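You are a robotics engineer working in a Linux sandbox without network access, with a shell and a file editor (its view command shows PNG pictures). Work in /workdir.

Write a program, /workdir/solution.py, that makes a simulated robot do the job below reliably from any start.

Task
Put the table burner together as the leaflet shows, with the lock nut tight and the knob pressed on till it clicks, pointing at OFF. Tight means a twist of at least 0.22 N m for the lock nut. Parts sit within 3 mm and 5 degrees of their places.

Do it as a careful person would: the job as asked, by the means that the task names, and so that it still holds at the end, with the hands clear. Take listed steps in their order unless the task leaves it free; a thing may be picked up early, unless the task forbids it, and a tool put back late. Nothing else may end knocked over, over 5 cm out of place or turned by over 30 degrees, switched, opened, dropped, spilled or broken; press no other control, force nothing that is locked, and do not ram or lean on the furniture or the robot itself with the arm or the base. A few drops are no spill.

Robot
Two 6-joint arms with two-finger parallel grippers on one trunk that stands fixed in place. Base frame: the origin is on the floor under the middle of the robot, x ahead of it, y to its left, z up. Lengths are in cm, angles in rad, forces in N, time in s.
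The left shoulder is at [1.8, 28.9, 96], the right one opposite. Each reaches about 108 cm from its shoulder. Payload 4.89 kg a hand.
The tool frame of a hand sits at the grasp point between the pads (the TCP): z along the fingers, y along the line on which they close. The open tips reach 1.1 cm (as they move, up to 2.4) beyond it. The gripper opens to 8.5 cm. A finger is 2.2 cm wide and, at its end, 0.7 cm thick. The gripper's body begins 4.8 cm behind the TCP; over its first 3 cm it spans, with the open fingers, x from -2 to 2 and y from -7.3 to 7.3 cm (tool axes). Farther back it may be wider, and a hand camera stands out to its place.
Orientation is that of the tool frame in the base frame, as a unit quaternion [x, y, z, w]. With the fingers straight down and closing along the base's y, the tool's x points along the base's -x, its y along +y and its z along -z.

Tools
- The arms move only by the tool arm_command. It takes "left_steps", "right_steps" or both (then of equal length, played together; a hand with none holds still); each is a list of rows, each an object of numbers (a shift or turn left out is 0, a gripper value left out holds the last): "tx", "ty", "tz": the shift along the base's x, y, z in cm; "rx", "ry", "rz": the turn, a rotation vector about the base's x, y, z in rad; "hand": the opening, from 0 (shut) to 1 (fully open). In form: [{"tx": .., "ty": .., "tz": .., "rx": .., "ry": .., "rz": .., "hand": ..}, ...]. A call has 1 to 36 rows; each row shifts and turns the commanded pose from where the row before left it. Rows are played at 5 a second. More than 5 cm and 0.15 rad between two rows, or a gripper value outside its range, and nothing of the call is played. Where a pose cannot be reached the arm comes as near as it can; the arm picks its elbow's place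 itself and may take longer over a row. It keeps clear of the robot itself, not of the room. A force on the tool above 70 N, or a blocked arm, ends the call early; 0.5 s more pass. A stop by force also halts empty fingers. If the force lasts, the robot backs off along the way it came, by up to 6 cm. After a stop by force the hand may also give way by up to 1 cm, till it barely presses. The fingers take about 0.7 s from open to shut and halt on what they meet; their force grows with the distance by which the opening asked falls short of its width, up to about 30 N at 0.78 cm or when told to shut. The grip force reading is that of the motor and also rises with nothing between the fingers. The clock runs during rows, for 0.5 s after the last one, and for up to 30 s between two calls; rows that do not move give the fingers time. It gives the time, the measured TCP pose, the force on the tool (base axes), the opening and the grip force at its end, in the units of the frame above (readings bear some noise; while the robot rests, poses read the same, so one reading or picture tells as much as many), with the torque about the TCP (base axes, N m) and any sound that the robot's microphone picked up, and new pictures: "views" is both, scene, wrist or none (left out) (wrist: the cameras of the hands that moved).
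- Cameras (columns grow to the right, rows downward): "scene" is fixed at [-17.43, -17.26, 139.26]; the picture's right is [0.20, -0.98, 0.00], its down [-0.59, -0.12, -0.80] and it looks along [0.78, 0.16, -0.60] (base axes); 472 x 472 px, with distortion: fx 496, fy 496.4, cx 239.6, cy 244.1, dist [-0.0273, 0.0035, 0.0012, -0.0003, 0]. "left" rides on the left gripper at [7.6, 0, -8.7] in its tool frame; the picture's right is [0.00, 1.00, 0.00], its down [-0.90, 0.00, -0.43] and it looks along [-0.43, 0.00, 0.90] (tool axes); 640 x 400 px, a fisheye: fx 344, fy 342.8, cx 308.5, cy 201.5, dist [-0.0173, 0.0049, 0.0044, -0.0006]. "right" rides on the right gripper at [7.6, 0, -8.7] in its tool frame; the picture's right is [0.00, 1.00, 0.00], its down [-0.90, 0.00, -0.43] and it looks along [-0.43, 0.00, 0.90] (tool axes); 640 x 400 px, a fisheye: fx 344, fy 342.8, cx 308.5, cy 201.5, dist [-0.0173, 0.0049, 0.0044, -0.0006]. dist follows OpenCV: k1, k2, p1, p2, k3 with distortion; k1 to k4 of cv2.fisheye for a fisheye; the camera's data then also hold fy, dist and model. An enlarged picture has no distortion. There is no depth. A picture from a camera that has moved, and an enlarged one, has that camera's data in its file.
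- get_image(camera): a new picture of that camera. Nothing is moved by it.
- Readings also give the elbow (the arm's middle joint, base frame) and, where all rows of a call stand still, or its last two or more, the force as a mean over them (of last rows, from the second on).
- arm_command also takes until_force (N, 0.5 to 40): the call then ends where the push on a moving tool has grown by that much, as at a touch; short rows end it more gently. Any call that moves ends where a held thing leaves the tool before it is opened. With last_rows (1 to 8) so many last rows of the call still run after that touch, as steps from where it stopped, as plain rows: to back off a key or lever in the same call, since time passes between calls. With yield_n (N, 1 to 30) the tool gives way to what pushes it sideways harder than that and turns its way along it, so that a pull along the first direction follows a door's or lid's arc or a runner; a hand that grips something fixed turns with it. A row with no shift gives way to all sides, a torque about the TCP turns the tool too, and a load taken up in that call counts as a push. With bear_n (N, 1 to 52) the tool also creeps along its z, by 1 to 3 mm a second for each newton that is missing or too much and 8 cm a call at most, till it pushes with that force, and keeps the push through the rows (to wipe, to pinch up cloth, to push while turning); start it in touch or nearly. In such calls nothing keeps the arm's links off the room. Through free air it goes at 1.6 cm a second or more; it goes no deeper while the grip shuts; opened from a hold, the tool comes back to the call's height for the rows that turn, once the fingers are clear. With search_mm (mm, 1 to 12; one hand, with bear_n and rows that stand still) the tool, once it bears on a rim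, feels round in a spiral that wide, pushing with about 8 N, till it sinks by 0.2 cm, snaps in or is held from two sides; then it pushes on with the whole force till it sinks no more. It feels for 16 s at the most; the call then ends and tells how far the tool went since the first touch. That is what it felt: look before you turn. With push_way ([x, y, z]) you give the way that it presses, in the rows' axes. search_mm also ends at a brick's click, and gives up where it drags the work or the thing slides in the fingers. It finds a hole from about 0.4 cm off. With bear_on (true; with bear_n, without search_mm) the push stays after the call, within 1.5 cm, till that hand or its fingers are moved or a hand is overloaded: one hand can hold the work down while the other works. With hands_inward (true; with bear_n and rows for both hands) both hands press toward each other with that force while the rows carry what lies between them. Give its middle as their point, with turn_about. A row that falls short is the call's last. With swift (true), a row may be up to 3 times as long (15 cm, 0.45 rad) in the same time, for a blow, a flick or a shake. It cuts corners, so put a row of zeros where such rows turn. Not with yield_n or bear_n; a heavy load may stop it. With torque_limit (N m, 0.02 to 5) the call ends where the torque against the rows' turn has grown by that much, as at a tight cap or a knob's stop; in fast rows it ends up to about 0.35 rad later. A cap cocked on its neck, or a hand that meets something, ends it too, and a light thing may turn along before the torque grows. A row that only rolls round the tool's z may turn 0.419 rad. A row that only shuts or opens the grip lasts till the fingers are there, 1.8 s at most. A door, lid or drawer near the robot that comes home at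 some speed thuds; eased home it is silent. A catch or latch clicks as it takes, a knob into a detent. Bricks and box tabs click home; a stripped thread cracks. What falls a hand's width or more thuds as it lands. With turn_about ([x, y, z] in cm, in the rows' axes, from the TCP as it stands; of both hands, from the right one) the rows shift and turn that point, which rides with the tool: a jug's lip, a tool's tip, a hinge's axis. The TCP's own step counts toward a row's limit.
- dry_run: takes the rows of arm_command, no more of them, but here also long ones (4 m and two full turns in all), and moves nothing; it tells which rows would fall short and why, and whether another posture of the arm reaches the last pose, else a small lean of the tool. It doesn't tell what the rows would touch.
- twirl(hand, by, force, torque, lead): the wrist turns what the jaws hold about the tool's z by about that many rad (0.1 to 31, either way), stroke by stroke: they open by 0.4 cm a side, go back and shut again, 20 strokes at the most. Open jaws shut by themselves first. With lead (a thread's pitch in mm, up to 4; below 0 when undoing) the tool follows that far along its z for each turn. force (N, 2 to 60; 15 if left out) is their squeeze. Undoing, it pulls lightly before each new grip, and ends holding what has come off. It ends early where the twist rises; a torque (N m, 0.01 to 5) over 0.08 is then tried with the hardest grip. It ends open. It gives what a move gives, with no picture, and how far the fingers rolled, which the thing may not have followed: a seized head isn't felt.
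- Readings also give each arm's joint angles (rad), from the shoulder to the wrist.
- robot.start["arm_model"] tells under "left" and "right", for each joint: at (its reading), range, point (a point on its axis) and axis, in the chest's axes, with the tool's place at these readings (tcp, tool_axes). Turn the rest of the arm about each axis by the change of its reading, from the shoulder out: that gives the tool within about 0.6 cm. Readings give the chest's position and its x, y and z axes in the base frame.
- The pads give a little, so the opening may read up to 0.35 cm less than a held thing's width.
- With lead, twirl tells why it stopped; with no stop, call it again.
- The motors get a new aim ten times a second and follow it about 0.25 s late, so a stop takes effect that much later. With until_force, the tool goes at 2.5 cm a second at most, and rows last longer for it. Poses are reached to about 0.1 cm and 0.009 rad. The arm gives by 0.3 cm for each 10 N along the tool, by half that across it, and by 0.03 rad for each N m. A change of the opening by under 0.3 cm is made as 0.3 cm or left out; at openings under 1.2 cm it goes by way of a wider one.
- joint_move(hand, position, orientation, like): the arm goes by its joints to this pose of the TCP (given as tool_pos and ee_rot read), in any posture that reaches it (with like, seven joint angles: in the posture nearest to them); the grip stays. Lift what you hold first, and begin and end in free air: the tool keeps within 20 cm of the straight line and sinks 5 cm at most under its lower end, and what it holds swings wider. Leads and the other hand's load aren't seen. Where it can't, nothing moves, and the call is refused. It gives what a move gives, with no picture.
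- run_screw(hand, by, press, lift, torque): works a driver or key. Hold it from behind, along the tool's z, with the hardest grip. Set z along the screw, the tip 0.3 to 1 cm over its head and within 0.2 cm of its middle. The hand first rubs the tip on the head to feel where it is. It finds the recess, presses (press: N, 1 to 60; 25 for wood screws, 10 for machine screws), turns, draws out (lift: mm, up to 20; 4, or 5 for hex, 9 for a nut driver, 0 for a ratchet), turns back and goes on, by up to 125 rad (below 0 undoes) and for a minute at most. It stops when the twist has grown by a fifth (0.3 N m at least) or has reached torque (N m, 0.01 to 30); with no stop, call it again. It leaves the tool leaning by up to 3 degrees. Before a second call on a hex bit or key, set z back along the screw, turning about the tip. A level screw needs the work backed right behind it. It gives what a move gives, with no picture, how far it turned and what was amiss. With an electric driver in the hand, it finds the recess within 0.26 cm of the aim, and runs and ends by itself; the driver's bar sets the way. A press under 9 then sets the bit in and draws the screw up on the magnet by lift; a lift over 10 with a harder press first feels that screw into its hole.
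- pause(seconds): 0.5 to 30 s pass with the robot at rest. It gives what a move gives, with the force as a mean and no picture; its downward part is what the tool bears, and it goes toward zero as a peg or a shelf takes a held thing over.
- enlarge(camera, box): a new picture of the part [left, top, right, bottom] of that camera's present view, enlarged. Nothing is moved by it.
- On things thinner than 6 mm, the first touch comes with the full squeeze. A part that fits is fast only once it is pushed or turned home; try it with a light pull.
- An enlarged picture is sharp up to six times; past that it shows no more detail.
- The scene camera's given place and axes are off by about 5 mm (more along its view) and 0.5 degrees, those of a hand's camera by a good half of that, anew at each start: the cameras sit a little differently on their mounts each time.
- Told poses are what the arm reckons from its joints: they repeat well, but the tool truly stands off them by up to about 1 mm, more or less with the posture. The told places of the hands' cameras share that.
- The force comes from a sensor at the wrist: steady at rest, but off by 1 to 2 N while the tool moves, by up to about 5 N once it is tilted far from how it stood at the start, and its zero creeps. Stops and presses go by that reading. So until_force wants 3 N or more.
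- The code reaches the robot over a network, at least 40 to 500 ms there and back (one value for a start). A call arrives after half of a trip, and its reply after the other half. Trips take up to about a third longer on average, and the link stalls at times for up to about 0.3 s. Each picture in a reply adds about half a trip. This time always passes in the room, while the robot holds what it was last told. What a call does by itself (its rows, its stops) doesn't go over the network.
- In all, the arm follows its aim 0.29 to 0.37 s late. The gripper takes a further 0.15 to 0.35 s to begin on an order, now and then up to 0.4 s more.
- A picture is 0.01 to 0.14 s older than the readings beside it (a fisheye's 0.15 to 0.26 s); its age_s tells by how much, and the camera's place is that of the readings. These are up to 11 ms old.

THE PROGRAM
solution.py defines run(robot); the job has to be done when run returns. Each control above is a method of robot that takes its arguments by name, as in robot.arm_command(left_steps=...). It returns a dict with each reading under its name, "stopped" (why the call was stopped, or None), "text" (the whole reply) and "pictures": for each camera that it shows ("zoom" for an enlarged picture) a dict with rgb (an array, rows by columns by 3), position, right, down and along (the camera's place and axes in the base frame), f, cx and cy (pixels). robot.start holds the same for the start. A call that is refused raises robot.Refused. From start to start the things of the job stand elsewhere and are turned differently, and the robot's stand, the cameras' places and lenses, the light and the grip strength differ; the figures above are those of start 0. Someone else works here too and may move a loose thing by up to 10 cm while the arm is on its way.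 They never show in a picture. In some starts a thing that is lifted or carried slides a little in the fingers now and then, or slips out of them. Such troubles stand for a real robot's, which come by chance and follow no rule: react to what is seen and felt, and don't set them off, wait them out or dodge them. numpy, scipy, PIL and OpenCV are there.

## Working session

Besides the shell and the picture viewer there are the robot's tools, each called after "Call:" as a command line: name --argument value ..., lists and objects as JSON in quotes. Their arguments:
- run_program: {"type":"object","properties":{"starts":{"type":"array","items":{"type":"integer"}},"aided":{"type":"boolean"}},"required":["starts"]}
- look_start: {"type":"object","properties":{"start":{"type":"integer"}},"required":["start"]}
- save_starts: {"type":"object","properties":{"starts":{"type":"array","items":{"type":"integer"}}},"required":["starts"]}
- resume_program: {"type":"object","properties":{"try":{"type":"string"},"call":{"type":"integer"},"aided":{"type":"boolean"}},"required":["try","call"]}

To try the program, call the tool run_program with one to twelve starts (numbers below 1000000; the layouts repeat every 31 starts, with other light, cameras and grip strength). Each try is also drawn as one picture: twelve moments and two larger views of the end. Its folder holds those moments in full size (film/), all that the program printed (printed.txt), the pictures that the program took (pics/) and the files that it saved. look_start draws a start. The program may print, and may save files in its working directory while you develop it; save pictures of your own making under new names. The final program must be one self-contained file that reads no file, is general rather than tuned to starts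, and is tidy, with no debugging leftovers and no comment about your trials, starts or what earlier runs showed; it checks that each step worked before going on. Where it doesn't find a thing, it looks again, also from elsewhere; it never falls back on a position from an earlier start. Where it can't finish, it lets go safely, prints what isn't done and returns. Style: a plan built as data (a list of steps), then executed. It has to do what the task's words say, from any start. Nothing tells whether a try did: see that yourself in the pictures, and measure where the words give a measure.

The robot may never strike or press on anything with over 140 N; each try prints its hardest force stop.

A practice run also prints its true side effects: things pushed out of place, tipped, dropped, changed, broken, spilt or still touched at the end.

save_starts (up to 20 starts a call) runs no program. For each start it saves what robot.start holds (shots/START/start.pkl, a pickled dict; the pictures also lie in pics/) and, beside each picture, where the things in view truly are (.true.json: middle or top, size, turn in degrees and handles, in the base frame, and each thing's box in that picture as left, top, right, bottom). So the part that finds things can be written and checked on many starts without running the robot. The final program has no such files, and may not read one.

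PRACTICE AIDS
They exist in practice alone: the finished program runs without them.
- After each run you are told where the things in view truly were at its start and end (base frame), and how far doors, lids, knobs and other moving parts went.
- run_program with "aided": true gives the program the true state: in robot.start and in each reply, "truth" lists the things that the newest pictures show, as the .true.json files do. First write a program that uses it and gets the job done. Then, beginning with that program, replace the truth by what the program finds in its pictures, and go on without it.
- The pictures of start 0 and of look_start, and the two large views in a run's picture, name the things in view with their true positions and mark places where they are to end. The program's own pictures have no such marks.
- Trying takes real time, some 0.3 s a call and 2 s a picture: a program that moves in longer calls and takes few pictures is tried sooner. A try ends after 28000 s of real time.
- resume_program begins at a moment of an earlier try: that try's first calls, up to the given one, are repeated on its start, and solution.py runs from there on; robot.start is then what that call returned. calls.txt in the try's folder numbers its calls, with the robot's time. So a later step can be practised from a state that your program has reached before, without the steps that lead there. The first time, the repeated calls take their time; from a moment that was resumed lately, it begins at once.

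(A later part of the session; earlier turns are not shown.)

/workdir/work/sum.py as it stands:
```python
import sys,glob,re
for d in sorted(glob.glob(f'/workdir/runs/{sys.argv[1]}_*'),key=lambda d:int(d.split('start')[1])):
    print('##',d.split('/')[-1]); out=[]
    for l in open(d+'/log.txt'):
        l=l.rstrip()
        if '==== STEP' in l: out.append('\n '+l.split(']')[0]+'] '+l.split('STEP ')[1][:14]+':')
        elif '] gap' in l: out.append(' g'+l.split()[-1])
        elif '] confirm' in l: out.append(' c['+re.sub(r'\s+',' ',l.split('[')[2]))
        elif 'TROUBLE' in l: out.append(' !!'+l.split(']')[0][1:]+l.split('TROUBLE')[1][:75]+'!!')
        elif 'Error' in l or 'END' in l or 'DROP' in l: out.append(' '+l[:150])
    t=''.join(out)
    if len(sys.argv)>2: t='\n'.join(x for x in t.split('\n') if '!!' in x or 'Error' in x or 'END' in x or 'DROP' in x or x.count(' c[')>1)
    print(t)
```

Call:
run_program --starts '[9,10,11,12,13,14,15,16,17,18,19,20]' --aided true

```text
start 9: the program ran to its end; ended at 898 s after 293 calls; force stops 0; side effects: none; picture: runs/015_start9/film.png
truly, at the start (base frame, cm): burner body middle [56.2, -6.4, 78.8], turned 4.0 degrees; pan support middle [92.6, -6.0, 78.1], turned -170.0 degrees; pan support middle [91.8, -1.7, 78.1], turned -170.0 degrees; pan support middle [91.0, 2.7, 78.1], turned -170.0 degrees; pan support middle [90.2, 7.0, 78.1], turned -170.0 degrees; drip dish middle [30.4, 0.8, 74.7], turned -1.0 degrees; burner base middle [30.1, -18.1, 75.0], turned 14.0 degrees; small flame crown middle [74.4, -19.8, 75.0], turned -3.0 degrees; small enamel disc middle [81.2, -22.3, 74.7], turned 16.0 degrees; large flame crown middle [78.3, 3.8, 75.0], turned -2.0 degrees;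 enamel ring middle [77.0, -9.8, 74.7], turned -5.0 degrees; lock nut middle [40.5, -14.8, 74.6], turned 3.0 degrees; gas knob middle [40.3, -22.6, 75.1], turned -1.0 degrees; leaflet middle [57.1, 24.4, 87.3], turned 4.0 degrees
truly, at the end (base frame, cm): burner body middle [56.2, -6.4, 78.8], turned 4.0 degrees; pan support middle [62.2, -10.3, 83.6], turned -41.0 degrees; pan support middle [61.5, 0.9, 83.7], turned 49.0 degrees; pan support middle [50.9, -11.1, 83.6], turned -131.0 degrees; pan support middle [50.2, 0.2, 83.6], turned 139.0 degrees; drip dish middle [56.2, -5.1, 80.7], turned -3.0 degrees; burner base middle [56.2, -5.1, 81.8], turned 15.0 degrees; small flame crown middle [56.1, -5.2, 83.5], turned -16.0 degrees; small enamel disc middle [56.2, -5.2, 84.6], turned 14.0 degrees; large flame crown middle [56.1, -5.1, 83.1], turned -23.0 degrees; enamel ring middle [56.1, -5.1, 84.3], turned -5.0 degrees; lock nut middle [56.2, -5.1, 81.9], turned -15.0 degrees; gas knob middle [57.0, -17.9, 81.4], turned 4.0 degrees; leaflet middle [57.1, 24.4, 87.3], turned 4.0 degrees
The large flame crown: a move was stopped in row 7 (right hand): the held thing left the tool; the commanded pose is now the measured one

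start 10: the program ran to its end; ended at 775 s after 298 calls; force stops 0; side effects: none; picture: runs/015_start10/film.png
truly, at the start (base frame, cm): burner body middle [56.8, -4.3, 78.8], turned 2.0 degrees; pan support middle [90.7, -16.0, 78.1], turned -178.0 degrees; pan support middle [90.6, -11.6, 78.1], turned -178.0 degrees; pan support middle [90.4, -7.2, 78.1], turned -178.0 degrees; pan support middle [90.3, -2.8, 78.1], turned -178.0 degrees; drip dish middle [32.7, 3.1, 74.7], turned -3.0 degrees; burner base middle [28.1, -16.5, 75.0], turned -6.0 degrees; small flame crown middle [73.1, -17.8, 75.0], turned -3.0 degrees; small enamel disc middle [79.3, -19.8, 74.7], turned -14.0 degrees; large flame crown middle [78.0, 5.9, 75.0], turned -3.0 degrees; enamel ring middle [76.9, -7.4, 74.7], turned 0.0 degrees; lock nut middle [41.6, -10.7, 74.6], turned -9.0 degrees; gas knob middle [39.9, -20.9, 75.1], turned 22.0 degrees; leaflet middle [64.5, 26.9, 87.3], turned 0.0 degrees
truly, at the end (base frame, cm): burner body middle [56.8, -4.3, 78.8], turned 2.0 degrees; pan support middle [62.6, -8.5, 83.6], turned -43.0 degrees; pan support middle [62.3, 2.7, 83.6], turned 47.0 degrees; pan support middle [51.3, -8.9, 83.6], turned -133.0 degrees; pan support middle [51.0, 2.4, 83.7], turned 137.0 degrees; drip dish middle [56.7, -3.1, 80.7], turned -4.0 degrees; burner base middle [56.8, -3.0, 81.8], turned -6.0 degrees; small flame crown middle [56.8, -3.1, 83.5], turned -7.0 degrees; small enamel disc middle [56.8, -3.2, 84.6], turned -11.0 degrees; large flame crown middle [56.8, -3.0, 83.1], turned -30.0 degrees; enamel ring middle [56.8, -3.0, 84.3], turned 16.0 degrees; lock nut middle [56.8, -3.1, 81.9], turned -23.0 degrees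; gas knob middle [57.2, -15.9, 81.4], turned 2.0 degrees; leaflet middle [64.5, 26.9, 87.3], turned 0.0 degrees
The small flame crown: a move was stopped in row 5 (right hand): the held thing left the tool; the commanded pose is now the measured one
The enamel ring: a move was stopped in row 10 (right hand): the held thing left the tool; the commanded pose is now the measured one

start 11: the program ran to its end; ended at 733 s after 276 calls; force stops 0; side effects: none; picture: runs/015_start11/film.png
truly, at the start (base frame, cm): burner body middle [55.6, -4.7, 78.8], turned -1.0 degrees; pan support middle [90.0, -6.5, 78.1], turned -177.0 degrees; pan support middle [89.8, -2.1, 78.1], turned -177.0 degrees; pan support middle [89.5, 2.3, 78.1], turned -177.0 degrees; pan support middle [89.3, 6.6, 78.1], turned -177.0 degrees; drip dish middle [32.0, 3.1, 74.7], turned -2.0 degrees; burner base middle [29.1, -15.1, 75.0], turned 6.0 degrees; small flame crown middle [72.9, -20.8, 75.0], turned -6.0 degrees; small enamel disc middle [84.6, -21.4, 74.7], turned 30.0 degrees; large flame crown middle [75.7, 5.6, 75.0], turned 6.0 degrees; enamel ring middle [77.2, -10.4, 74.7], turned 0.0 degrees; lock nut middle [40.2, -10.7, 74.6], turned -1.0 degrees; gas knob middle [45.6, -23.4, 75.1], turned 8.0 degrees; leaflet middle [59.9, 25.5, 87.3], turned -6.0 degrees; drying block middle [88.3, 0.0, 75.2], turned 3.0 degrees
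truly, at the end (base frame, cm): burner body middle [55.6, -4.7, 78.8], turned -1.0 degrees; pan support middle [61.1, -9.2, 83.6], turned -46.0 degrees; pan support middle [61.3, 2.1, 83.6], turned 44.0 degrees; pan support middle [49.9, -9.1, 83.6], turned -136.0 degrees; pan support middle [50.0, 2.2, 83.7], turned 134.0 degrees; drip dish middle [55.6, -3.6, 80.7], turned -2.0 degrees; burner base middle [55.6, -3.5, 81.8], turned 4.0 degrees; small flame crown middle [55.6, -3.6, 83.5], turned -5.0 degrees; small enamel disc middle [55.6, -3.6, 84.6], turned 32.0 degrees; large flame crown middle [55.6, -3.5, 83.1], turned 7.0 degrees; enamel ring middle [55.6, -3.4, 84.3], turned -1.0 degrees; lock nut middle [55.6, -3.5, 81.9], turned -17.0 degrees; gas knob middle [55.4, -16.3, 81.4], turned -1.0 degrees; leaflet middle [59.9, 25.5, 87.3], turned -6.0 degrees

start 12: the program ran to its end; ended at 740 s after 299 calls; force stops 0; side effects: none; picture: runs/015_start12/film.png
truly, at the start (base frame, cm): burner body middle [57.1, -7.4, 78.8], turned -4.0 degrees; pan support middle [90.2, -7.8, 78.1], turned -178.0 degrees; pan support middle [90.1, -3.4, 78.1], turned -178.0 degrees; pan support middle [89.9, 0.9, 78.1], turned -178.0 degrees; pan support middle [89.8, 5.3, 78.1], turned -178.0 degrees; drip dish middle [31.3, 1.4, 74.7], turned -7.0 degrees; burner base middle [29.4, -15.5, 75.0], turned 4.0 degrees; small flame crown middle [73.5, -20.2, 75.0], turned -4.0 degrees; small enamel disc middle [86.1, -20.3, 74.7], turned 8.0 degrees; large flame crown middle [77.3, 5.2, 75.0], turned -7.0 degrees; enamel ring middle [77.9, -10.1, 74.7], turned 1.0 degrees; lock nut middle [38.9, -12.1, 74.6], turned 19.0 degrees;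 gas knob middle [40.5, -21.7, 75.1], turned 2.0 degrees; leaflet middle [56.0, 24.2, 87.3], turned 1.0 degrees; drying block middle [88.7, -1.3, 75.2], turned 2.0 degrees
truly, at the end (base frame, cm): burner body middle [57.1, -7.4, 78.8], turned -4.0 degrees; pan support middle [62.5, -12.1, 83.6], turned -49.0 degrees; pan support middle [63.2, -0.9, 83.6], turned 41.0 degrees; pan support middle [51.2, -11.4, 83.6], turned -139.0 degrees; pan support middle [51.9, -0.1, 83.6], turned 131.0 degrees; drip dish middle [57.2, -6.1, 80.7], turned -9.0 degrees; burner base middle [57.2, -6.1, 81.8], turned 4.0 degrees; small flame crown middle [57.2, -6.1, 83.5], turned -4.0 degrees; small enamel disc middle [57.2, -6.1, 84.6], turned 11.0 degrees; large flame crown middle [57.2, -6.1, 83.1], turned -6.0 degrees; enamel ring middle [57.2, -6.0, 84.3], turned 0.0 degrees; lock nut middle [57.2, -6.1, 81.9], turned 2.0 degrees; gas knob middle [56.4, -18.9, 81.4], turned -5.0 degrees; leaflet middle [56.0, 24.2, 87.3], turned 1.0 degrees
The drip dish: it is not where it was
The drip dish: it met something on its way down

start 13: the program ran to its end; ended at 1083 s after 345 calls; force stops 0; side effects: gr crown small on the floor; picture: runs/015_start13/film.png
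truly, at the start (base frame, cm): burner body middle [56.0, -4.6, 78.8], turned -2.0 degrees; pan support middle [89.5, -10.9, 78.1], turned -178.0 degrees; pan support middle [89.4, -6.5, 78.1], turned -178.0 degrees; pan support middle [89.3, -2.1, 78.1], turned -178.0 degrees; pan support middle [89.1, 2.3, 78.1], turned -178.0 degrees; drip dish middle [32.2, 0.3, 74.7], turned 2.0 degrees; burner base middle [28.4, -16.2, 75.0], turned -7.0 degrees; small flame crown middle [72.4, -21.9, 75.0], turned 11.0 degrees; small enamel disc middle [86.1, -17.9, 74.7], turned -11.0 degrees; large flame crown middle [76.6, 5.8, 75.0], turned 1.0 degrees; enamel ring middle [76.0, -8.4, 74.7], turned -3.0 degrees; lock nut middle [39.0, -13.2, 74.6], turned -6.0 degrees; gas knob middle [40.4, -23.2, 75.1], turned 9.0 degrees; leaflet middle [58.1, 26.9, 87.3], turned -8.0 degrees
truly, at the end (base frame, cm): burner body middle [56.0, -4.6, 78.8], turned -2.0 degrees; pan support middle [89.5, -10.9, 78.1], turned -178.0 degrees; pan support middle [89.4, -6.5, 78.1], turned -178.0 degrees; pan support middle [89.3, -2.1, 78.1], turned -178.0 degrees; pan support middle [89.1, 2.3, 78.1], turned -178.0 degrees; drip dish middle [56.1, -3.4, 80.7], turned 2.0 degrees; burner base middle [56.1, -3.4, 81.8], turned -6.0 degrees; small flame crown middle [30.0, -15.8, 1.0], turned 70.0 degrees; small enamel disc middle [86.1, -17.9, 74.7], turned -11.0 degrees; large flame crown middle [76.6, 5.8, 75.0], turned 1.0 degrees; enamel ring middle [76.0, -8.4, 74.7], turned -3.0 degrees; lock nut middle [56.0, -3.4, 81.9], turned -25.0 degrees; gas knob middle [40.4, -23.2, 75.1], turned 9.0 degrees; leaflet middle [58.1, 26.9, 87.3], turned -8.0 degrees
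The drip dish: it is not where it was
The burner base: a move was stopped in row 4 (right hand): the held thing left the tool; the commanded pose is now the measured one
The small flame crown: a move was stopped in row 6 (right hand): the held thing left the tool; the commanded pose is now the measured one
The small flame crown: it lies where the hand can't take it
The small flame crown: the fingers did not close on it as they should
The small flame crown: it is not where it was
The small flame crown: the fingers did not close on it as they should
The small flame crown: it is not where it was
The small flame crown: the fingers did not close on it as they should
The small flame crown: it is not where it was
The small flame crown: it is not where it was
The small flame crown: the fingers did not close on it as they should
Stopped, as the small flame crown could not be put on. Not done: small flame crown, small enamel disc, large flame crown, enamel ring, gas knob, pan support, pan support, pan support, pan support.

start 14: the program ran to its end; ended at 795 s after 301 calls; force stops 0; side effects: none; picture: runs/015_start14/film.png
truly, at the start (base frame, cm): burner body middle [57.2, -6.5, 78.8], turned 5.0 degrees; pan support middle [92.3, -11.6, 78.1], turned -172.0 degrees; pan support middle [91.7, -7.2, 78.1], turned -172.0 degrees; pan support middle [91.1, -2.8, 78.1], turned -172.0 degrees; pan support middle [90.5, 1.5, 78.1], turned -172.0 degrees; drip dish middle [33.8, 2.2, 74.7], turned 0.0 degrees; burner base middle [29.1, -16.0, 75.0], turned 17.0 degrees; small flame crown middle [75.0, -21.2, 75.0], turned 13.0 degrees; small enamel disc middle [81.1, -19.0, 74.7], turned -3.0 degrees; large flame crown middle [77.4, 5.6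, 75.0], turned -3.0 degrees; enamel ring middle [77.3, -9.2, 74.7], turned 0.0 degrees; lock nut middle [39.8, -11.6, 74.6], turned 13.0 degrees; gas knob middle [39.7, -18.6, 75.1], turned 35.0 degrees; leaflet middle [51.6, 35.5, 81.6], turned -42.0 degrees
truly, at the end (base frame, cm): burner body middle [57.2, -6.4, 78.8], turned 5.0 degrees; pan support middle [63.2, -10.4, 83.6], turned -40.0 degrees; pan support middle [62.3, 0.9, 83.6], turned 50.0 degrees; pan support middle [52.0, -11.3, 83.6], turned -130.0 degrees; pan support middle [51.0, -0.1, 83.6], turned 140.0 degrees; drip dish middle [57.2, -5.2, 80.7], turned -1.0 degrees; burner base middle [57.1, -5.2, 81.8], turned 20.0 degrees; small flame crown middle [57.1, -5.3, 83.5], turned 14.0 degrees; small enamel disc middle [57.1, -5.3, 84.6], turned 11.0 degrees; large flame crown middle [57.1, -5.2, 83.1], turned -3.0 degrees; enamel ring middle [57.1, -5.1, 84.3], turned 0.0 degrees; lock nut middle [57.1, -5.2, 81.9], turned -2.0 degrees; gas knob middle [58.2, -18.0, 81.4], turned 3.0 degrees; leaflet middle [51.6, 35.5, 81.6], turned -42.0 degrees
The burner base: it is not where it was
The burner base: a move was stopped in row 6 (right hand): the held thing left the tool; the commanded pose is now the measured one

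start 15: the program ran to its end; ended at 1080 s after 409 calls; force stops 0; side effects: none; picture: runs/015_start15/film.png
truly, at the start (base frame, cm): burner body middle [56.6, -6.1, 78.8], turned 4.0 degrees; pan support middle [92.5, -15.9, 78.1], turned -176.0 degrees; pan support middle [92.2, -11.6, 78.1], turned -176.0 degrees; pan support middle [91.8, -7.2, 78.1], turned -176.0 degrees; pan support middle [91.5, -2.8, 78.1], turned -176.0 degrees; drip dish middle [32.5, 2.3, 74.7], turned -3.0 degrees; burner base middle [30.4, -14.0, 75.0], turned -7.0 degrees; small flame crown middle [74.7, -19.9, 75.0], turned -29.0 degrees; small enamel disc middle [81.6, -22.0, 74.7], turned 3.0 degrees; large flame crown middle [77.0, 5.7, 75.0], turned -1.0 degrees; enamel ring middle [78.6, -9.0, 74.7], turned -6.0 degrees; lock nut middle [40.3, -13.1, 74.6], turned -3.0 degrees; gas knob middle [40.6, -20.8, 75.1], turned 5.0 degrees; leaflet middle [58.1, 25.2, 87.3], turned -7.0 degrees
truly, at the end (base frame, cm): burner body middle [56.6, -6.1, 78.8], turned 4.0 degrees; pan support middle [62.4, -10.1, 83.6], turned -41.0 degrees; pan support middle [61.7, 1.2, 83.6], turned 49.0 degrees; pan support middle [51.2, -10.8, 83.6], turned -131.0 degrees; pan support middle [50.5, 0.5, 83.6], turned 139.0 degrees; drip dish middle [56.4, -4.8, 80.7], turned -18.0 degrees; burner base middle [56.5, -4.8, 81.8], turned -7.0 degrees; small flame crown middle [56.5, -4.8, 83.5], turned -27.0 degrees; small enamel disc middle [56.5, -4.9, 84.6], turned 4.0 degrees; large flame crown middle [56.5, -4.8, 83.1], turned -1.0 degrees; enamel ring middle [56.5, -4.8, 84.3], turned -7.0 degrees; lock nut middle [56.5, -4.8, 81.9], turned -10.0 degrees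; gas knob middle [57.3, -17.6, 81.4], turned 3.0 degrees; leaflet middle [58.1, 25.2, 87.3], turned -7.0 degrees
The lock nut: it is not where it was
The lock nut: it is not where it was
The lock nut: it is not where it was
The lock nut: it is not where it was
The lock nut: it is not where it was

start 16: the program ran to its end; ended at 799 s after 296 calls; force stops 0; side effects: none; picture: runs/015_start16/film.png
truly, at the start (base frame, cm): burner body middle [58.0, -5.0, 78.8], turned 1.0 degrees; pan support middle [89.9, -5.2, 78.1], turned 173.0 degrees; pan support middle [90.4, -0.8, 78.1], turned 173.0 degrees; pan support middle [90.9, 3.5, 78.1], turned 173.0 degrees; pan support middle [91.4, 7.9, 78.1], turned 173.0 degrees; drip dish middle [35.3, 0.8, 74.7], turned 4.0 degrees; burner base middle [28.3, -15.4, 75.0], turned 0.0 degrees; small flame crown middle [73.5, -23.2, 75.0], turned -7.0 degrees; small enamel disc middle [83.4, -19.9, 74.7], turned 6.0 degrees; large flame crown middle [77.6, 4.4, 75.0], turned 6.0 degrees; enamel ring middle [77.3, -9.2, 74.7], turned 0.0 degrees; lock nut middle [39.9, -13.4, 74.6], turned 10.0 degrees; gas knob middle [40.4, -22.1, 75.1], turned 16.0 degrees; leaflet middle [66.6, 24.4, 87.3], turned 2.0 degrees
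truly, at the end (base frame, cm): burner body middle [58.0, -5.0, 78.8], turned 1.0 degrees; pan support middle [63.7, -9.3, 83.6], turned -44.0 degrees; pan support middle [63.5, 2.0, 83.6], turned 46.0 degrees; pan support middle [52.4, -9.6, 83.7], turned -134.0 degrees; pan support middle [52.2, 1.8, 83.6], turned 136.0 degrees; drip dish middle [58.0, -3.8, 80.7], turned 5.0 degrees; burner base middle [58.0, -3.7, 81.8], turned 0.0 degrees; small flame crown middle [57.9, -3.7, 83.5], turned -5.0 degrees; small enamel disc middle [57.9, -3.8, 84.6], turned 11.0 degrees; large flame crown middle [57.9, -3.7, 83.1], turned 7.0 degrees; enamel ring middle [58.0, -3.7, 84.3], turned 0.0 degrees; lock nut middle [58.0, -3.8, 81.9], turned -8.0 degrees; gas knob middle [58.2, -16.6, 81.4], turned -1.0 degrees; leaflet middle [66.6, 24.4, 87.3], turned 2.0 degrees
The gas knob: the fingers did not close on it as they should

start 17: the program ran to its end; ended at 1305 s after 422 calls; force stops 0; side effects: none; picture: runs/015_start17/film.png
truly, at the start (base frame, cm): burner body middle [57.3, -7.4, 78.8], turned 2.0 degrees; pan support middle [92.3, -16.4, 78.1], turned -179.0 degrees; pan support middle [92.2, -12.0, 78.1], turned -179.0 degrees; pan support middle [92.2, -7.6, 78.1], turned -179.0 degrees; pan support middle [92.1, -3.2, 78.1], turned -179.0 degrees; drip dish middle [34.4, 1.5, 74.7], turned -5.0 degrees; burner base middle [30.3, -15.8, 75.0], turned -11.0 degrees; small flame crown middle [73.7, -22.0, 75.0], turned -20.0 degrees; small enamel disc middle [81.7, -20.2, 74.7], turned 27.0 degrees; large flame crown middle [77.7, 4.3, 75.0], turned 1.0 degrees; enamel ring middle [79.5, -9.4, 74.7], turned 8.0 degrees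; lock nut middle [40.7, -14.6, 74.6], turned 3.0 degrees; gas knob middle [40.2, -19.5, 75.1], turned 0.0 degrees; leaflet middle [56.8, 26.5, 87.3], turned -11.0 degrees
truly, at the end (base frame, cm): burner body middle [57.3, -7.4, 78.8], turned 2.0 degrees; pan support middle [92.3, -16.4, 78.1], turned -179.0 degrees; pan support middle [92.2, -12.0, 78.1], turned -179.0 degrees; pan support middle [92.2, -7.6, 78.1], turned -179.0 degrees; pan support middle [92.1, -3.2, 78.1], turned -179.0 degrees; drip dish middle [57.2, -6.2, 80.7], turned -6.0 degrees; burner base middle [57.2, -6.2, 81.8], turned -11.0 degrees; small flame crown middle [57.2, -6.2, 83.5], turned -20.0 degrees; small enamel disc middle [57.2, -6.3, 84.6], turned 28.0 degrees; large flame crown middle [57.2, -6.2, 83.1], turned 2.0 degrees; enamel ring middle [57.2, -6.2, 84.3], turned 8.0 degrees; lock nut middle [57.2, -6.2, 81.9], turned -61.0 degrees; gas knob middle [33.3, -18.9, 75.1], turned 4.0 degrees; leaflet middle [56.8, 27.0, 87.3], turned -9.0 degrees
The gas knob: it is not where it was
The gas knob: it lies where the hand can't take it
The gas knob: it lies where the hand can't take it
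The gas knob: it lies where the hand can't take it
The gas knob: it lies where the hand can't take it
The gas knob: it is not where it was
The gas knob: it lies where the hand can't take it
The gas knob: it lies where the hand can't take it
The gas knob: it is not where it was
The gas knob: it is not where it was
Stopped, as the gas knob could not be put on. Not done: gas knob, pan support, pan support, pan support, pan support.

start 18: the program ran to its end; ended at 773 s after 282 calls; force stops 0; side effects: none; picture: runs/015_start18/film.png
truly, at the start (base frame, cm): burner body middle [58.0, -7.0, 78.8], turned 1.0 degrees; pan support middle [90.2, -7.1, 78.1], turned 171.0 degrees; pan support middle [90.9, -2.7, 78.1], turned 171.0 degrees; pan support middle [91.5, 1.6, 78.1], turned 171.0 degrees; pan support middle [92.2, 6.0, 78.1], turned 171.0 degrees; drip dish middle [31.7, 9.2, 74.7], turned -11.0 degrees; burner base middle [29.9, -15.3, 75.0], turned -12.0 degrees; small flame crown middle [75.1, -20.3, 75.0], turned -9.0 degrees; small enamel disc middle [85.5, -20.3, 74.7], turned -17.0 degrees; large flame crown middle [77.0, 4.7, 75.0], turned 1.0 degrees; enamel ring middle [77.3, -9.2, 74.7], turned 0.0 degrees; lock nut middle [39.3, -4.5, 74.6], turned 23.0 degrees; gas knob middle [41.9, -21.2, 75.1], turned -16.0 degrees; leaflet middle [67.0, 24.5, 87.3], turned -2.0 degrees
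truly, at the end (base frame, cm): burner body middle [58.0, -7.0, 78.8], turned 1.0 degrees; pan support middle [63.8, -11.2, 83.6], turned -44.0 degrees; pan support middle [63.4, 0.0, 83.6], turned 46.0 degrees; pan support middle [52.5, -11.6, 83.6], turned -134.0 degrees; pan support middle [52.2, -0.3, 83.6], turned 136.0 degrees; drip dish middle [58.0, -5.8, 80.7], turned -10.0 degrees; burner base middle [57.9, -5.7, 81.8], turned -11.0 degrees; small flame crown middle [58.0, -5.8, 83.5], turned -8.0 degrees; small enamel disc middle [58.0, -5.9, 84.6], turned -14.0 degrees; large flame crown middle [58.0, -5.7, 83.1], turned 0.0 degrees; enamel ring middle [58.0, -5.7, 84.3], turned 0.0 degrees; lock nut middle [58.0, -5.8, 81.9], turned 9.0 degrees; gas knob middle [58.3, -18.6, 81.4], turned 1.0 degrees; leaflet middle [67.0, 24.5, 87.3], turned -2.0 degrees

start 19: the program ran to its end; ended at 685 s after 276 calls; force stops 0; side effects: none; picture: runs/015_start19/film.png
truly, at the start (base frame, cm): burner body middle [56.4, -4.1, 78.8], turned -5.0 degrees; pan support middle [90.2, -3.8, 78.1], turned 177.0 degrees; pan support middle [90.4, 0.6, 78.1], turned 177.0 degrees; pan support middle [90.6, 5.0, 78.1], turned 177.0 degrees; pan support middle [90.8, 9.4, 78.1], turned 177.0 degrees; drip dish middle [33.1, 1.2, 74.7], turned 4.0 degrees; burner base middle [27.6, -19.6, 75.0], turned 3.0 degrees; small flame crown middle [74.1, -20.6, 75.0], turned -15.0 degrees; small enamel disc middle [89.0, -10.8, 74.7], turned -20.0 degrees; large flame crown middle [77.5, 5.6, 75.0], turned 6.0 degrees; enamel ring middle [77.3, -9.2, 74.7], turned 0.0 degrees; lock nut middle [37.1, -14.6, 74.6], turned -4.0 degrees; gas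 knob middle [36.7, -19.9, 75.1], turned -8.0 degrees; leaflet middle [54.3, 27.3, 87.3], turned -8.0 degrees
truly, at the end (base frame, cm): burner body middle [56.4, -4.1, 78.8], turned -5.0 degrees; pan support middle [61.6, -9.0, 83.6], turned -50.0 degrees; pan support middle [62.6, 2.2, 83.6], turned 40.0 degrees; pan support middle [50.4, -8.0, 83.6], turned -140.0 degrees; pan support middle [51.3, 3.2, 83.6], turned 130.0 degrees; drip dish middle [56.4, -2.9, 80.7], turned 4.0 degrees; burner base middle [56.5, -2.9, 81.8], turned 2.0 degrees; small flame crown middle [56.5, -2.9, 83.5], turned -15.0 degrees; small enamel disc middle [56.4, -3.0, 84.6], turned -65.0 degrees; large flame crown middle [56.5, -2.9, 83.1], turned 6.0 degrees; enamel ring middle [56.4, -2.9, 84.3], turned 1.0 degrees; lock nut middle [56.5, -2.9, 81.9], turned -67.0 degrees; gas knob middle [55.4, -15.6, 81.4], turned -6.0 degrees; leaflet middle [54.3, 27.3, 87.3], turned -8.0 degrees

start 20: the program ran to its end; ended at 703 s after 274 calls; force stops 0; side effects: none; picture: runs/015_start20/film.png
truly, at the start (base frame, cm): burner body middle [57.0, -3.7, 78.8], turned 1.0 degrees; pan support middle [90.2, -9.0, 78.1], turned 168.0 degrees; pan support middle [91.1, -4.7, 78.1], turned 168.0 degrees; pan support middle [92.0, -0.4, 78.1], turned 168.0 degrees; pan support middle [93.0, 3.9, 78.1], turned 168.0 degrees; drip dish middle [33.8, 2.8, 74.7], turned 13.0 degrees; burner base middle [29.5, -16.9, 75.0], turned -20.0 degrees; small flame crown middle [68.4, -22.6, 75.0], turned 4.0 degrees; small enamel disc middle [79.6, -21.1, 74.7], turned 24.0 degrees; large flame crown middle [76.3, 5.5, 75.0], turned -3.0 degrees; enamel ring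 middle [77.2, -10.0, 74.7], turned 0.0 degrees; lock nut middle [40.7, -11.8, 74.6], turned -2.0 degrees; gas knob middle [41.5, -22.4, 75.1], turned 7.0 degrees; leaflet middle [64.1, 25.2, 87.3], turned 1.0 degrees; drying block middle [90.3, -2.2, 75.2], turned -12.0 degrees
truly, at the end (base frame, cm): burner body middle [57.0, -3.7, 78.8], turned 1.0 degrees; pan support middle [62.7, -8.0, 83.6], turned -44.0 degrees; pan support middle [62.5, 3.2, 83.6], turned 46.0 degrees; pan support middle [51.3, -8.2, 83.7], turned -134.0 degrees; pan support middle [51.2, 3.1, 83.7], turned 136.0 degrees; drip dish middle [56.9, -2.5, 80.7], turned 11.0 degrees; burner base middle [57.0, -2.5, 81.8], turned -19.0 degrees; small flame crown middle [57.0, -2.5, 83.5], turned 49.0 degrees; small enamel disc middle [57.0, -2.6, 84.6], turned 23.0 degrees; large flame crown middle [57.0, -2.5, 83.1], turned -3.0 degrees; enamel ring middle [57.0, -2.4, 84.3], turned -1.0 degrees; lock nut middle [57.0, -2.5, 81.9], turned -19.0 degrees; gas knob middle [57.1, -15.3, 81.4], turned -1.0 degrees; leaflet middle [64.1, 25.2, 87.3], turned 1.0 degrees
```

```bash
cd /workdir; python3 work/sum.py 015 x | cut -c1-420; grep -n "STEP 3" -A75 runs/015_start13/log.txt | cut -c1-270
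```

```text
## 015_start9
 [133 480s] 5 large flame : !!139 497s a move was stopped in row 7 (right hand): the held thing left the tool; th!! g0.41 g-0.05 c[-0.05 0.04 0. 0. -0.01 0. ] 0.93
 [272 824s] 11 pan support: g1.57 g-0.11 c[-0.04 0.02 0. 2.18 2.24 0.03] 0.82 [293 898s] END
## 015_start10
 [94 369s] 3 small flame : !!100 380s a move was stopped in row 5 (right hand): the held thing left the tool; th!! g0.00 c[-0.01 -0.01 -0. 0.16 0.02 -0. ] 0.91
 [162 498s] 6 enamel ring: !!170 515s a move was stopped in row 10 (right hand): the held thing left the tool; t!! g0.29 c[ 0.06 0.16 -0.02 0.09 -0.3 -0. ] 0.80
 [277 724s] 11 pan support: g1.71 g-0.09 c[-0.02 0. -0.05 0.66 2.66 0.2 ] 0.84 [298 775s] END
## 015_start11
 [256 688s] 11 pan support: g-0.07 c[-0. 0.02 -0.04 0.27 2.72 0.05] 0.87 [276 733s] END
## 015_start12
 [32 57s] 0 drip dish: !!34 64s it is not where it was!! !!67 125s it met something on its way down!! c[0.02 0.05 0.01 0.07 0.03 0. ] 0.97 c[ 0.01 0.05 -0. 0.03 0.02 0. ] 0.97
 [278 680s] 11 pan support: g1.68 g-0.11 c[-0.01 0.06 0. 0.11 2.73 0.08] 0.87 [299 740s] END
## 015_start13
 [30 61s] 0 drip dish: !!32 68s it is not where it was!! g0.00 c[ 0.14 -0.02 -0.05 0.06 0.02 -0. ] 0.95
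 [71 148s] 1 burner base: !!79 165s a move was stopped in row 4 (right hand): the held thing left the tool; th!! g-0.00 c[ 0.07 0.03 -0.04 0. 0.04 -0. ] 0.91
 [128 446s] 3 small flame : !!136 464s a move was stopped in row 6 (right hand): the held thing left the tool; th!! !!175 570s it lies where the hand can't take it!! !!190 627s the fingers did not close on it as they should!! !!231 759s it is not where it was!! !!269 865s the fingers did not close on it as they should!! !!275 880s it is not where it was!! !!290 924s the fingers did not close on it as they should!! !!
## 015_start14
 [48 98s] 1 burner base: !!50 104s it is not where it was!! !!73 153s a move was stopped in row 6 (right hand): the held thing left the tool; th!! g-0.05 c[-0.01 0.05 -0.04 0.02 -0.01 -0. ] 0.91
 [281 749s] 11 pan support: g0.32 c[-0. 0.05 0.01 0.07 2.68 0.08] 0.89 [301 795s] END
## 015_start15
 [68 146s] 2 lock nut: !!70 151s it is not where it was!! !!100 223s it is not where it was!! !!129 293s it is not where it was!! !!157 362s it is not where it was!! !!186 432s it is not where it was!! g0.88 c[ 0.08 0.04 -0.16 -0.07 -0.31 0. ] 0.87
 [389 1031s] 11 pan support: g-0.04 c[-0.02 -0.01 0.02 0.03 2.5 0.03] 0.90 [409 1080s] END
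## 015_start16
 [171 522s] 7 gas knob: !!177 536s the fingers did not close on it as they should!! g0.13 c[ 0.06 0.01 0.01 0.04 -0.03 -2.3 ] 0.93
 [275 744s] 11 pan support: g1.68 g-0.01 c[-0.04 -0.04 0.07 -0.03 2.17 0.06] 0.89 [296 798s] END
## 015_start17
 [169 511s] 7 gas knob: !!171 516s it is not where it was!! !!197 568s it lies where the hand can't take it!! !!222 637s it lies where the hand can't take it!! !!247 707s it lies where the hand can't take it!! !!271 775s it lies where the hand can't take it!! !!303 916s it is not where it was!! !!329 972s it lies where the hand can't take it!! !!354 1043s it lies where the hand can't take it!! !!387 1176s it is not w
## 015_start18
 [262 727s] 11 pan support: g-0.00 c[ 0.02 -0.02 -0.08 0.32 3.63 0.03] 0.88 [282 773s] END
## 015_start19
 [255 632s] 11 pan support: g0.85 g-0.01 c[-0.01 0. 0.09 0.21 2.67 0.25] 0.87 [276 685s] END
## 015_start20
 [254 657s] 11 pan support: g-0.06 c[-0.02 -0.04 -0.02 0.47 2.31 0.25] 0.84 [274 703s] END
179:[128 446s] ==== STEP 3 small flame crown
180-[129 451s]     arm_command 13  [5.21] [72.36, -22.03, 81.52] F [-0.2, 0.8, 0.7] M [-0.1, -0.02, 0.02] w 5.21 0.10 
181-[130 451s] track small flame crown at [ 72.35 -21.98  73.98] lean 0.0 head 0.0 change [-0.   -0.01  0.05  0.    0.    0.  ] match 0.95 colour 1.00 0.9s ('TRUE', [72.4, -21.9, 75.0], [74.0, 76.0], 11.0, 0)
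182-[131 454s]     arm_command 3   [72.34, -22.01, 79.05] F [0.0, 0.4, 0.4] M [-0.04, 0.0, 0.01] w 5.21 0.00 
183-[132 456s]     arm_command 5 {'until_force': 5.0}  [72.37, -21.95, 77.02] F [-0.3, 0.5, 0.3] M [-0.06, -0.04, 0.03] w 5.21 0.10 
184-[133 458s]     arm_command 2  [0.0] [72.37, -21.95, 77.02] F [-0.2, 0.7, 0.6] M [-0.08, -0.05, 0.03] w 3.72 44.60 
185-[134 461s]     arm_command 7   [72.38, -21.94, 80.07] F [0.0, 0.4, -2.0] M [-0.04, 0.0, -0.01] w 3.72 44.40 
186-[135 461s] track small flame crown at [ 72.33 -21.99  77.  ] lean 0.1 head -0.0 change [-0.03 -0.02 -0.03  0.03  0.04 -0.  ] match 0.94 colour 1.00 0.6s ('TRUE', [72.3, -21.9, 78.0], [77.0, 79.0], 11.0, 0)
187-[136 464s]     arm_command 14   [66.91, -15.81, 86.2] F [0.1, 0.2, 0.0] M [-0.02, 0.01, 0.0] w 1.47 1.40 heard: thud | stopped in row 6 (right hand): the held thing left the tool; the commanded pose is now the measured one
188-[136 464s] TROUBLE a move was stopped in row 6 (right hand): the held thing left the tool; the commanded pose is now the measured one
189-[137 465s]     arm_command 4   [66.9, -15.78, 89.23] F [-0.1, 0.2, -0.3] M [0.0, -0.03, 0.0] w 0.00 32.70 heard: thud
190-[138 468s]     arm_command 7  [8.53] [60.3, -15.78, 98.07] F [-0.3, 0.5, -0.8] M [-0.06, -0.01, 0.0] w 8.53 0.10 
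191-[139 468s] search small flame crown [([55.8, -5.3, 84.0], 92, 0.27), ([68.8, -2.5, 80.8], 53, 0.15), ([54.4, -2.7, 85.1], 123, 0.14), ([68.4, -2.9, 81.6], 56, 0.13), ([67.4, -2.2, 82.7], 54, 0.12)] 3.4s
192-[140 476s]     arm_command 13  [8.53] [65.09, -20.84, 95.38] F [-0.6, 0.7, 0.2] M [-0.09, -0.07, 0.03] w 8.53 0.00 
193-[141 476s] search small flame crown [([75.4, -3.4, 77.1], 42, 0.51), ([73.6, -2.7, 76.6], 73, 0.26), ([77.1, -4.0, 76.8], 54, 0.23), ([67.7, -4.7, 82.1], 82, 0.17), ([68.2, -3.2, 81.0], 51, 0.11)] 4.0s
194-[142 476s] track small flame crown at [75.56 -3.84 75.98] lean 49.3 head 10.2 change [ 0.07  0.39 -0.11 -7.19  3.19  0.  ] match 0.42 colour 0.28 0.8s ('TRUE', [30.0, -15.8, 1.0], [0.0, 2.0], 70.0, 0)
195-[143 487s]     arm_command 22  [8.53] [65.1, -10.98, 95.4] F [-0.2, 0.4, 0.3] M [-0.04, -0.04, 0.01] w 8.53 0.00 
196-[144 487s] search small flame crown [([65.2, -10.3, 83.6], 75, 0.35), ([65.4, -8.4, 82.5], 79, 0.32), ([65.4, -8.8, 82.2], 79, 0.31), ([55.3, -3.6, 85.3], 86, 0.24), ([63.4, -9.9, 83.1], 123, 0.24)] 3.4s
197-[145 494s]     arm_command 13  [8.53] [51.95, -6.0, 104.04] F [0.5, 0.9, 0.0] M [-0.11, 0.07, 0.0] w 8.53 0.10 
198-[146 494s] track body at [55.97 -3.51 80.  ] lean 0.0 head -2.6 change [-0.04 -0.06  0.   -0.   -0.   -0.03] match 0.89 colour 1.00 0.6s ('TRUE', [56.0, -4.6, 78.8], [74.0, 83.6], -2.0, 0)
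199-[147 498s]     arm_command 10  [8.53] [29.99, -7.03, 103.03] F [0.2, 0.8, 0.0] M [-0.1, 0.05, 0.02] w 8.53 0.10 
200-[148 498s] search block [([19.7, -35.8, 75.3], 0, 0.41), ([35.2, -34.5, 75.2], 0, 0.38), ([19.6, -33.0, 75.2], 0, 0.31)] 1.0s
201-[149 498s] track block at [ 18.61 -35.84  74.21] lean 0.0 head -0.1 change [ 0.04 -0.08  0.1   0.    0.   -0.43] match 0.55 colour 0.00 0.6s 
202-[149 498s] search enamel ring [([75.9, -8.6, 74.7], 0, 0.86), ([63.3, -1.7, 74.7], 0, 0.0), ([64.2, -3.2, 74.7], 0, 0.0)] 1.0s
203-[149 498s] search large flame crown [([76.6, 5.6, 75.0], 0, 0.76), ([76.4, 5.5, 75.1], 0, 0.7)] 0.2s
204-[149 498s] search small enamel disc [([72.0, 5.2, 74.7], 0, 0.0), ([70.5, -12.2, 74.7], 0, 0.0), ([52.8, -11.3, 74.7], 0, 0.0)] 0.8s
205-[149 498s] search small flame crown [([80.4, 8.1, 75.0], 0, 0.61), ([78.1, 7.0, 75.0], 0, 0.48), ([74.1, 1.2, 75.0], 0, 0.38)] 0.2s
206-[149 498s] search gas knob [([40.3, -23.3, 75.1], 0, 0.82), ([54.7, 21.9, 75.2], 0, 0.2), ([71.1, 5.5, 75.1], 0, 0.0)] 0.5s
207-[150 498s] track gas knob at [ 40.38 -23.28  73.98] lean 0.0 head 0.0 change [ 0.12  0.06 -0.01  0.    0.    0.  ] match 0.87 colour 1.00 0.6s ('TRUE', [40.4, -23.2, 75.1], [74.0, 76.3], 9.0, 0)
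208-[151 508s]     arm_command 16  [8.53] [71.93, -5.93, 100.94] F [-0.6, 0.9, 0.0] M [-0.15, -0.07, 0.01] w 8.53 0.00 
209-[152 508s] search block [([87.9, -4.5, 75.2], 0, 0.88), ([87.9, -3.7, 75.2], 0, 0.72), ([63.7, -30.0, 75.3], 0, 0.35)] 1.2s
210-[153 508s] track block at [86.92 -4.45 73.98] lean 0.0 head 1.6 change [0.1  0.09 0.02 0.   0.   0.03] match 0.89 colour 0.87 0.7s ('TRUE', [88.0, -4.3, 75.2], [74.0, 76.4], 2.0, 0)
211-[153 508s] search enamel ring [([76.0, -8.5, 74.8], 0, 0.85), ([75.7, 28.0, 74.8], 0, 0.35)] 0.4s
212-[154 508s] track enamel ring at [76.   -8.46 73.96] lean 0.0 head 0.0 change [ 0.05  0.05 -0.06  0.    0.    0.  ] match 0.92 colour 1.00 0.8s ('TRUE', [76.0, -8.4, 74.7], [74.0, 75.5], -3.0, 0)
213-[154 508s] search large flame crown [([76.7, 5.7, 75.0], 0, 0.93), ([76.6, 5.7, 75.0], 0, 0.93), ([101.8, -3.4, 75.0], 0, 0.31)] 0.3s
214-[155 508s] track large flame crown at [76.7   5.78 73.94] lean 0.0 head 0.0 change [0.05 0.07 0.03 0.   0.   0.  ] match 0.89 colour 1.00 0.6s ('TRUE', [76.6, 5.8, 75.0], [74.0, 76.1], 1.0, 0)
215-[155 508s] search small enamel disc [([86.0, -18.0, 74.8], 0, 0.86), ([73.2, 20.7, 74.8], 0, 0.81), ([61.8, 23.2, 74.7], 0, 0.73)] 0.4s
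216-[156 508s] track small enamel disc at [ 86.11 -17.98  74.01] lean 0.0 head 0.0 change [0.1  0.07 0.01 0.   0.   0.  ] match 0.84 colour 1.00 0.6s ('TRUE', [86.1, -17.9, 74.7], [74.0, 75.5], -11.0, 0)
217-[156 508s] search small flame crown [([100.1, -1.7, 75.0], 0, 0.72), ([100.7, -7.1, 75.0], 0, 0.65), ([101.2, -3.2, 75.0], 0, 0.59)] 0.3s
218-[157 518s]     arm_command 10  [8.53] [70.06, -19.97, 102.04] F [-0.1, 0.9, -0.1] M [-0.14, -0.01, 0.0] w 8.53 0.10 
219-[158 518s] search small flame crown [([99.9, -2.2, 75.0], 0, 0.72), ([100.8, -7.7, 75.0], 0, 0.66), ([101.1, -4.7, 75.0], 0, 0.61)] 0.4s
220-[159 523s]     arm_command 13  [8.53] [42.02, -18.06, 102.04] F [0.3, 0.2, 0.0] M [-0.01, 0.03, 0.02] w 8.53 0.00 
221-[160 523s] search small flame crown [([73.2, 1.9, 75.0], 0, 0.49), ([78.2, 7.1, 75.0], 0, 0.42), ([78.5, 6.6, 75.0], 0, 0.42)] 0.5s
222-[161 528s]     arm_command 19  [8.53] [61.93, 4.03, 104.0] F [-0.4, -0.1, 0.0] M [0.01, -0.09, 0.0] w 8.53 0.00 
223-[162 528s] search small flame crown [([100.0, -20.1, 75.0], 0, 0.45)] 0.4s
224-[163 532s]     arm_command 13  [8.53] [52.02, -5.93, 103.99] F [0.2, 0.3, 0.3] M [-0.04, 0.02, 0.02] w 8.53 0.00 
225-[164 532s] search small flame crown [([99.8, -2.1, 75.0], 0, 0.65), ([101.1, -4.3, 75.0], 0, 0.6), ([99.6, -4.9, 75.0], 0, 0.58)] 0.4s
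226-[165 537s]     arm_command 13  [8.53] [79.65, -4.46, 92.39] F [-0.8, 0.4, 0.3] M [-0.03, -0.11, 0.01] w 8.53 0.00 
227-[166 537s] track pan support at [86.59  2.15 74.4 ] lean 3.2 head 2.3 change [-0.03  0.   -0.08  0.14  0.21  0.69] match 0.86 colour 1.00 0.5s ('TRUE', [89.1, 2.3, 78.1], [74.3, 82.0], -178.0, 2)
228-[166 537s] track pan support at [86.63 -2.28 74.48] lean 3.0 head 2.1 change [-0.12 -0.02 -0.01  0.59 -0.09  0.52] match 0.94 colour 1.00 0.3s ('TRUE', [89.3, -2.1, 78.1], [74.3, 82.0], -178.0, 2)
229-[166 537s] track pan support at [86.76 -6.72 74.49] lean 2.9 head 0.6 change [-0.12 -0.07  0.01 -0.88 -0.23 -1.03] match 0.84 colour 1.00 0.3s ('TRUE', [89.4, -6.5, 78.1], [74.3, 82.0], -178.0, 2)
230-[166 537s] track pan support at [ 86.97 -11.13  74.41] lean 3.2 head 0.9 change [-0.03 -0.09 -0.07 -0.15  0.2  -0.72] match 0.86 colour 1.00 0.2s ('TRUE', [89.5, -10.9, 78.1], [74.3, 82.0], -178.0, 2)
231-[167 542s]     arm_command 13  [8.53] [51.98, -5.95, 103.94] F [0.1, 0.1, -0.7] M [0.0, 0.02, 0.01] w 8.53 0.10 
232-[168 542s] search small flame crown [([71.5, 2.8, 77.4], 120, 0.63), ([79.6, 4.2, 77.6], 130, 0.63), ([69.1, 5.3, 80.3], 124, 0.63), ([72.1, 1.6, 77.8], 112, 0.62), ([69.6, 2.7, 80.7], 142, 0.6)] 9.6s
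233-[169 542s] track small flame crown at [72.15  2.99 77.71] lean 125.4 head 124.9 change [ -0.06   0.02   0.24  -5.93 -12.62  -0.  ] match 0.42 colour 0.40 0.6s ('TRUE', [30.0, -15.8, 1.0], [0.0, 2.0], 70.0, 0)
234-[169 542s] track small flame crown at [80.61  4.47 78.72] lean 125.9 head 74.8 change [ 0.66 -0.21 -0.39  3.4   2.32 -0.  ] match 0.51 colour 1.00 0.2s ('TRUE', [30.0, -15.8, 1.0], [0.0, 2.0], 70.0, 0)
235-[169 542s] track small flame crown at [69.54  5.16 80.55] lean 124.0 head 86.3 change [-0.15  0.07  0.46  0.33 -1.6  -0.  ] match 0.54 colour 0.00 0.4s ('TRUE', [30.0, -15.8, 1.0], [0.0, 2.0], 70.0, 0)
236-[169 542s] track small flame crown at [72.67  2.14 78.06] lean 120.9 head 143.8 change [-0.08  0.    0.2  -8.62 -3.14 -0.  ] match 0.37 colour 0.28 0.4s ('TRUE', [30.0, -15.8, 1.0], [0.0, 2.0], 70.0, 0)
237-[169 542s] track small flame crown at [69.61  2.92 81.13] lean 136.0 head 106.7 change [ 0.18 -0.22  0.6   6.6   8.56  0.  ] match 0.26 colour 0.75 0.3s ('TRUE', [30.0, -15.8, 1.0], [0.0, 2.0], 70.0, 0)
238-[170 557s]     arm_command 10  [8.53] [30.06, -6.96, 103.07] F [0.2, 0.4, 0.7] M [-0.05, 0.01, 0.02] w 8.53 0.20 
239-[171 557s] search small flame crown [([58.9, -0.1, 84.6], 41, 0.53), ([55.1, -4.9, 85.4], 138, 0.38), ([54.9, -2.5, 85.7], 142, 0.21)] 6.9s
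240-[172 557s] track small flame crown at [58.31 -0.11 83.53] lean 40.2 head 139.2 change [ 0.39 -0.4  -0.08 -0.79 -2.68 -0.  ] match 0.53 colour 0.17 0.5s ('TRUE', [30.0, -15.8, 1.0], [0.0, 2.0], 70.0, 0)
241-[172 557s] track small flame crown at [55.29 -5.01 86.09] lean 134.7 head 79.1 change [-0.25 -0.26  0.33  6.53 11.93 -0.  ] match 0.30 colour 0.58 0.3s ('TRUE', [30.0, -15.8, 1.0], [0.0, 2.0], 70.0, 0)
242-[173 570s]     arm_command 16  [8.53] [71.98, -6.06, 100.96] F [-0.6, 0.0, 0.4] M [0.02, -0.06, 0.01] w 8.53 0.00 
243-[174 570s] search small flame crown [([99.9, -3.3, 76.1], 42, 0.84), ([90.6, -4.1, 83.8], 44, 0.73), ([98.7, -5.9, 75.9], 50, 0.55), ([97.6, -4.0, 75.5], 57, 0.52), ([93.8, -4.2, 81.7], 52, 0.5)] 12.2s
244-[175 570s] track small flame crown at [99.86 -3.19 75.95] lean 41.6 head 92.4 change [  0.12  -0.07   0.88  -0.4  -12.44   0.  ] match 0.81 colour 0.00 0.8s ('TRUE', [30.0, -15.8, 1.0], [0.0, 2.0], 70.0, 0)
245-[175 570s] track small flame crown at [89.24 -3.83 82.41] lean 45.0 head 85.1 change [-0.21  0.03 -0.97  1.63 11.96  0.  ] match 0.78 colour 1.00 0.5s ('TRUE', [30.0, -15.8, 1.0], [0.0, 2.0], 70.0, 0)
246-[175 570s] track small flame crown at [97.41 -6.09 75.69] lean 45.4 head 116.2 change [  0.55   0.63  -0.01  -4.77 -10.5    0.  ] match 0.47 colour 0.94 0.4s ('TRUE', [30.0, -15.8, 1.0], [0.0, 2.0], 70.0, 0)
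247-[175 570s] track small flame crown at [96.9  -3.68 75.44] lean 46.6 head 85.9 change [  0.31   0.33   0.39 -10.62  -1.82  -0.  ] match 0.57 colour 0.67 0.4s ('TRUE', [30.0, -15.8, 1.0], [0.0, 2.0], 70.0, 0)
248-[175 570s] track small flame crown at [92.91 -4.96 80.84] lean 46.3 head 96.7 change [-0.52 -0.1  -0.34 -5.3  -6.32 -0.  ] match 0.50 colour 0.61 0.3s ('TRUE', [30.0, -15.8, 1.0], [0.0, 2.0], 70.0, 0)
249-[175 570s] TROUBLE it lies where the hand can't take it
250-[176 587s]     arm_command 4   [72.0, -6.01, 104.02] F [-0.4, 0.8, -0.4] M [-0.08, -0.04, 0.0] w 8.53 0.00 
251-[177 590s]     arm_command 10  [8.53] [60.38, -15.86, 98.08] F [0.4, 1.1, 0.1] M [-0.15, 0.05, -0.01] w 8.53 0.00 
252-[178 590s] search small flame crown [([55.7, -4.9, 83.7], 75, 0.3), ([55.5, -4.9, 84.3], 64, 0.24), ([69.0, -2.4, 81.1], 64, 0.24), ([57.7, -4.0, 85.0], 40, 0.19), ([68.5, -3.2, 81.8], 56, 0.15)] 2.7s
253-[179 596s]     arm_command 13  [8.53] [65.05, -20.82, 95.33] F [-0.3, 0.9, -0.2] M [-0.12, -0.03, 0.02] w 8.53 0.10 
254-[180 596s] search small flame crown [([75.0, -3.5, 77.0], 40, 0.48), ([73.7, -2.8, 76.7], 71, 0.26), ([77.3, -4.1, 76.8], 54, 0.21), ([68.3, -4.4, 81.0], 54, 0.17), ([68.4, -3.3, 81.0], 48, 0.11)] 3.4s
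```

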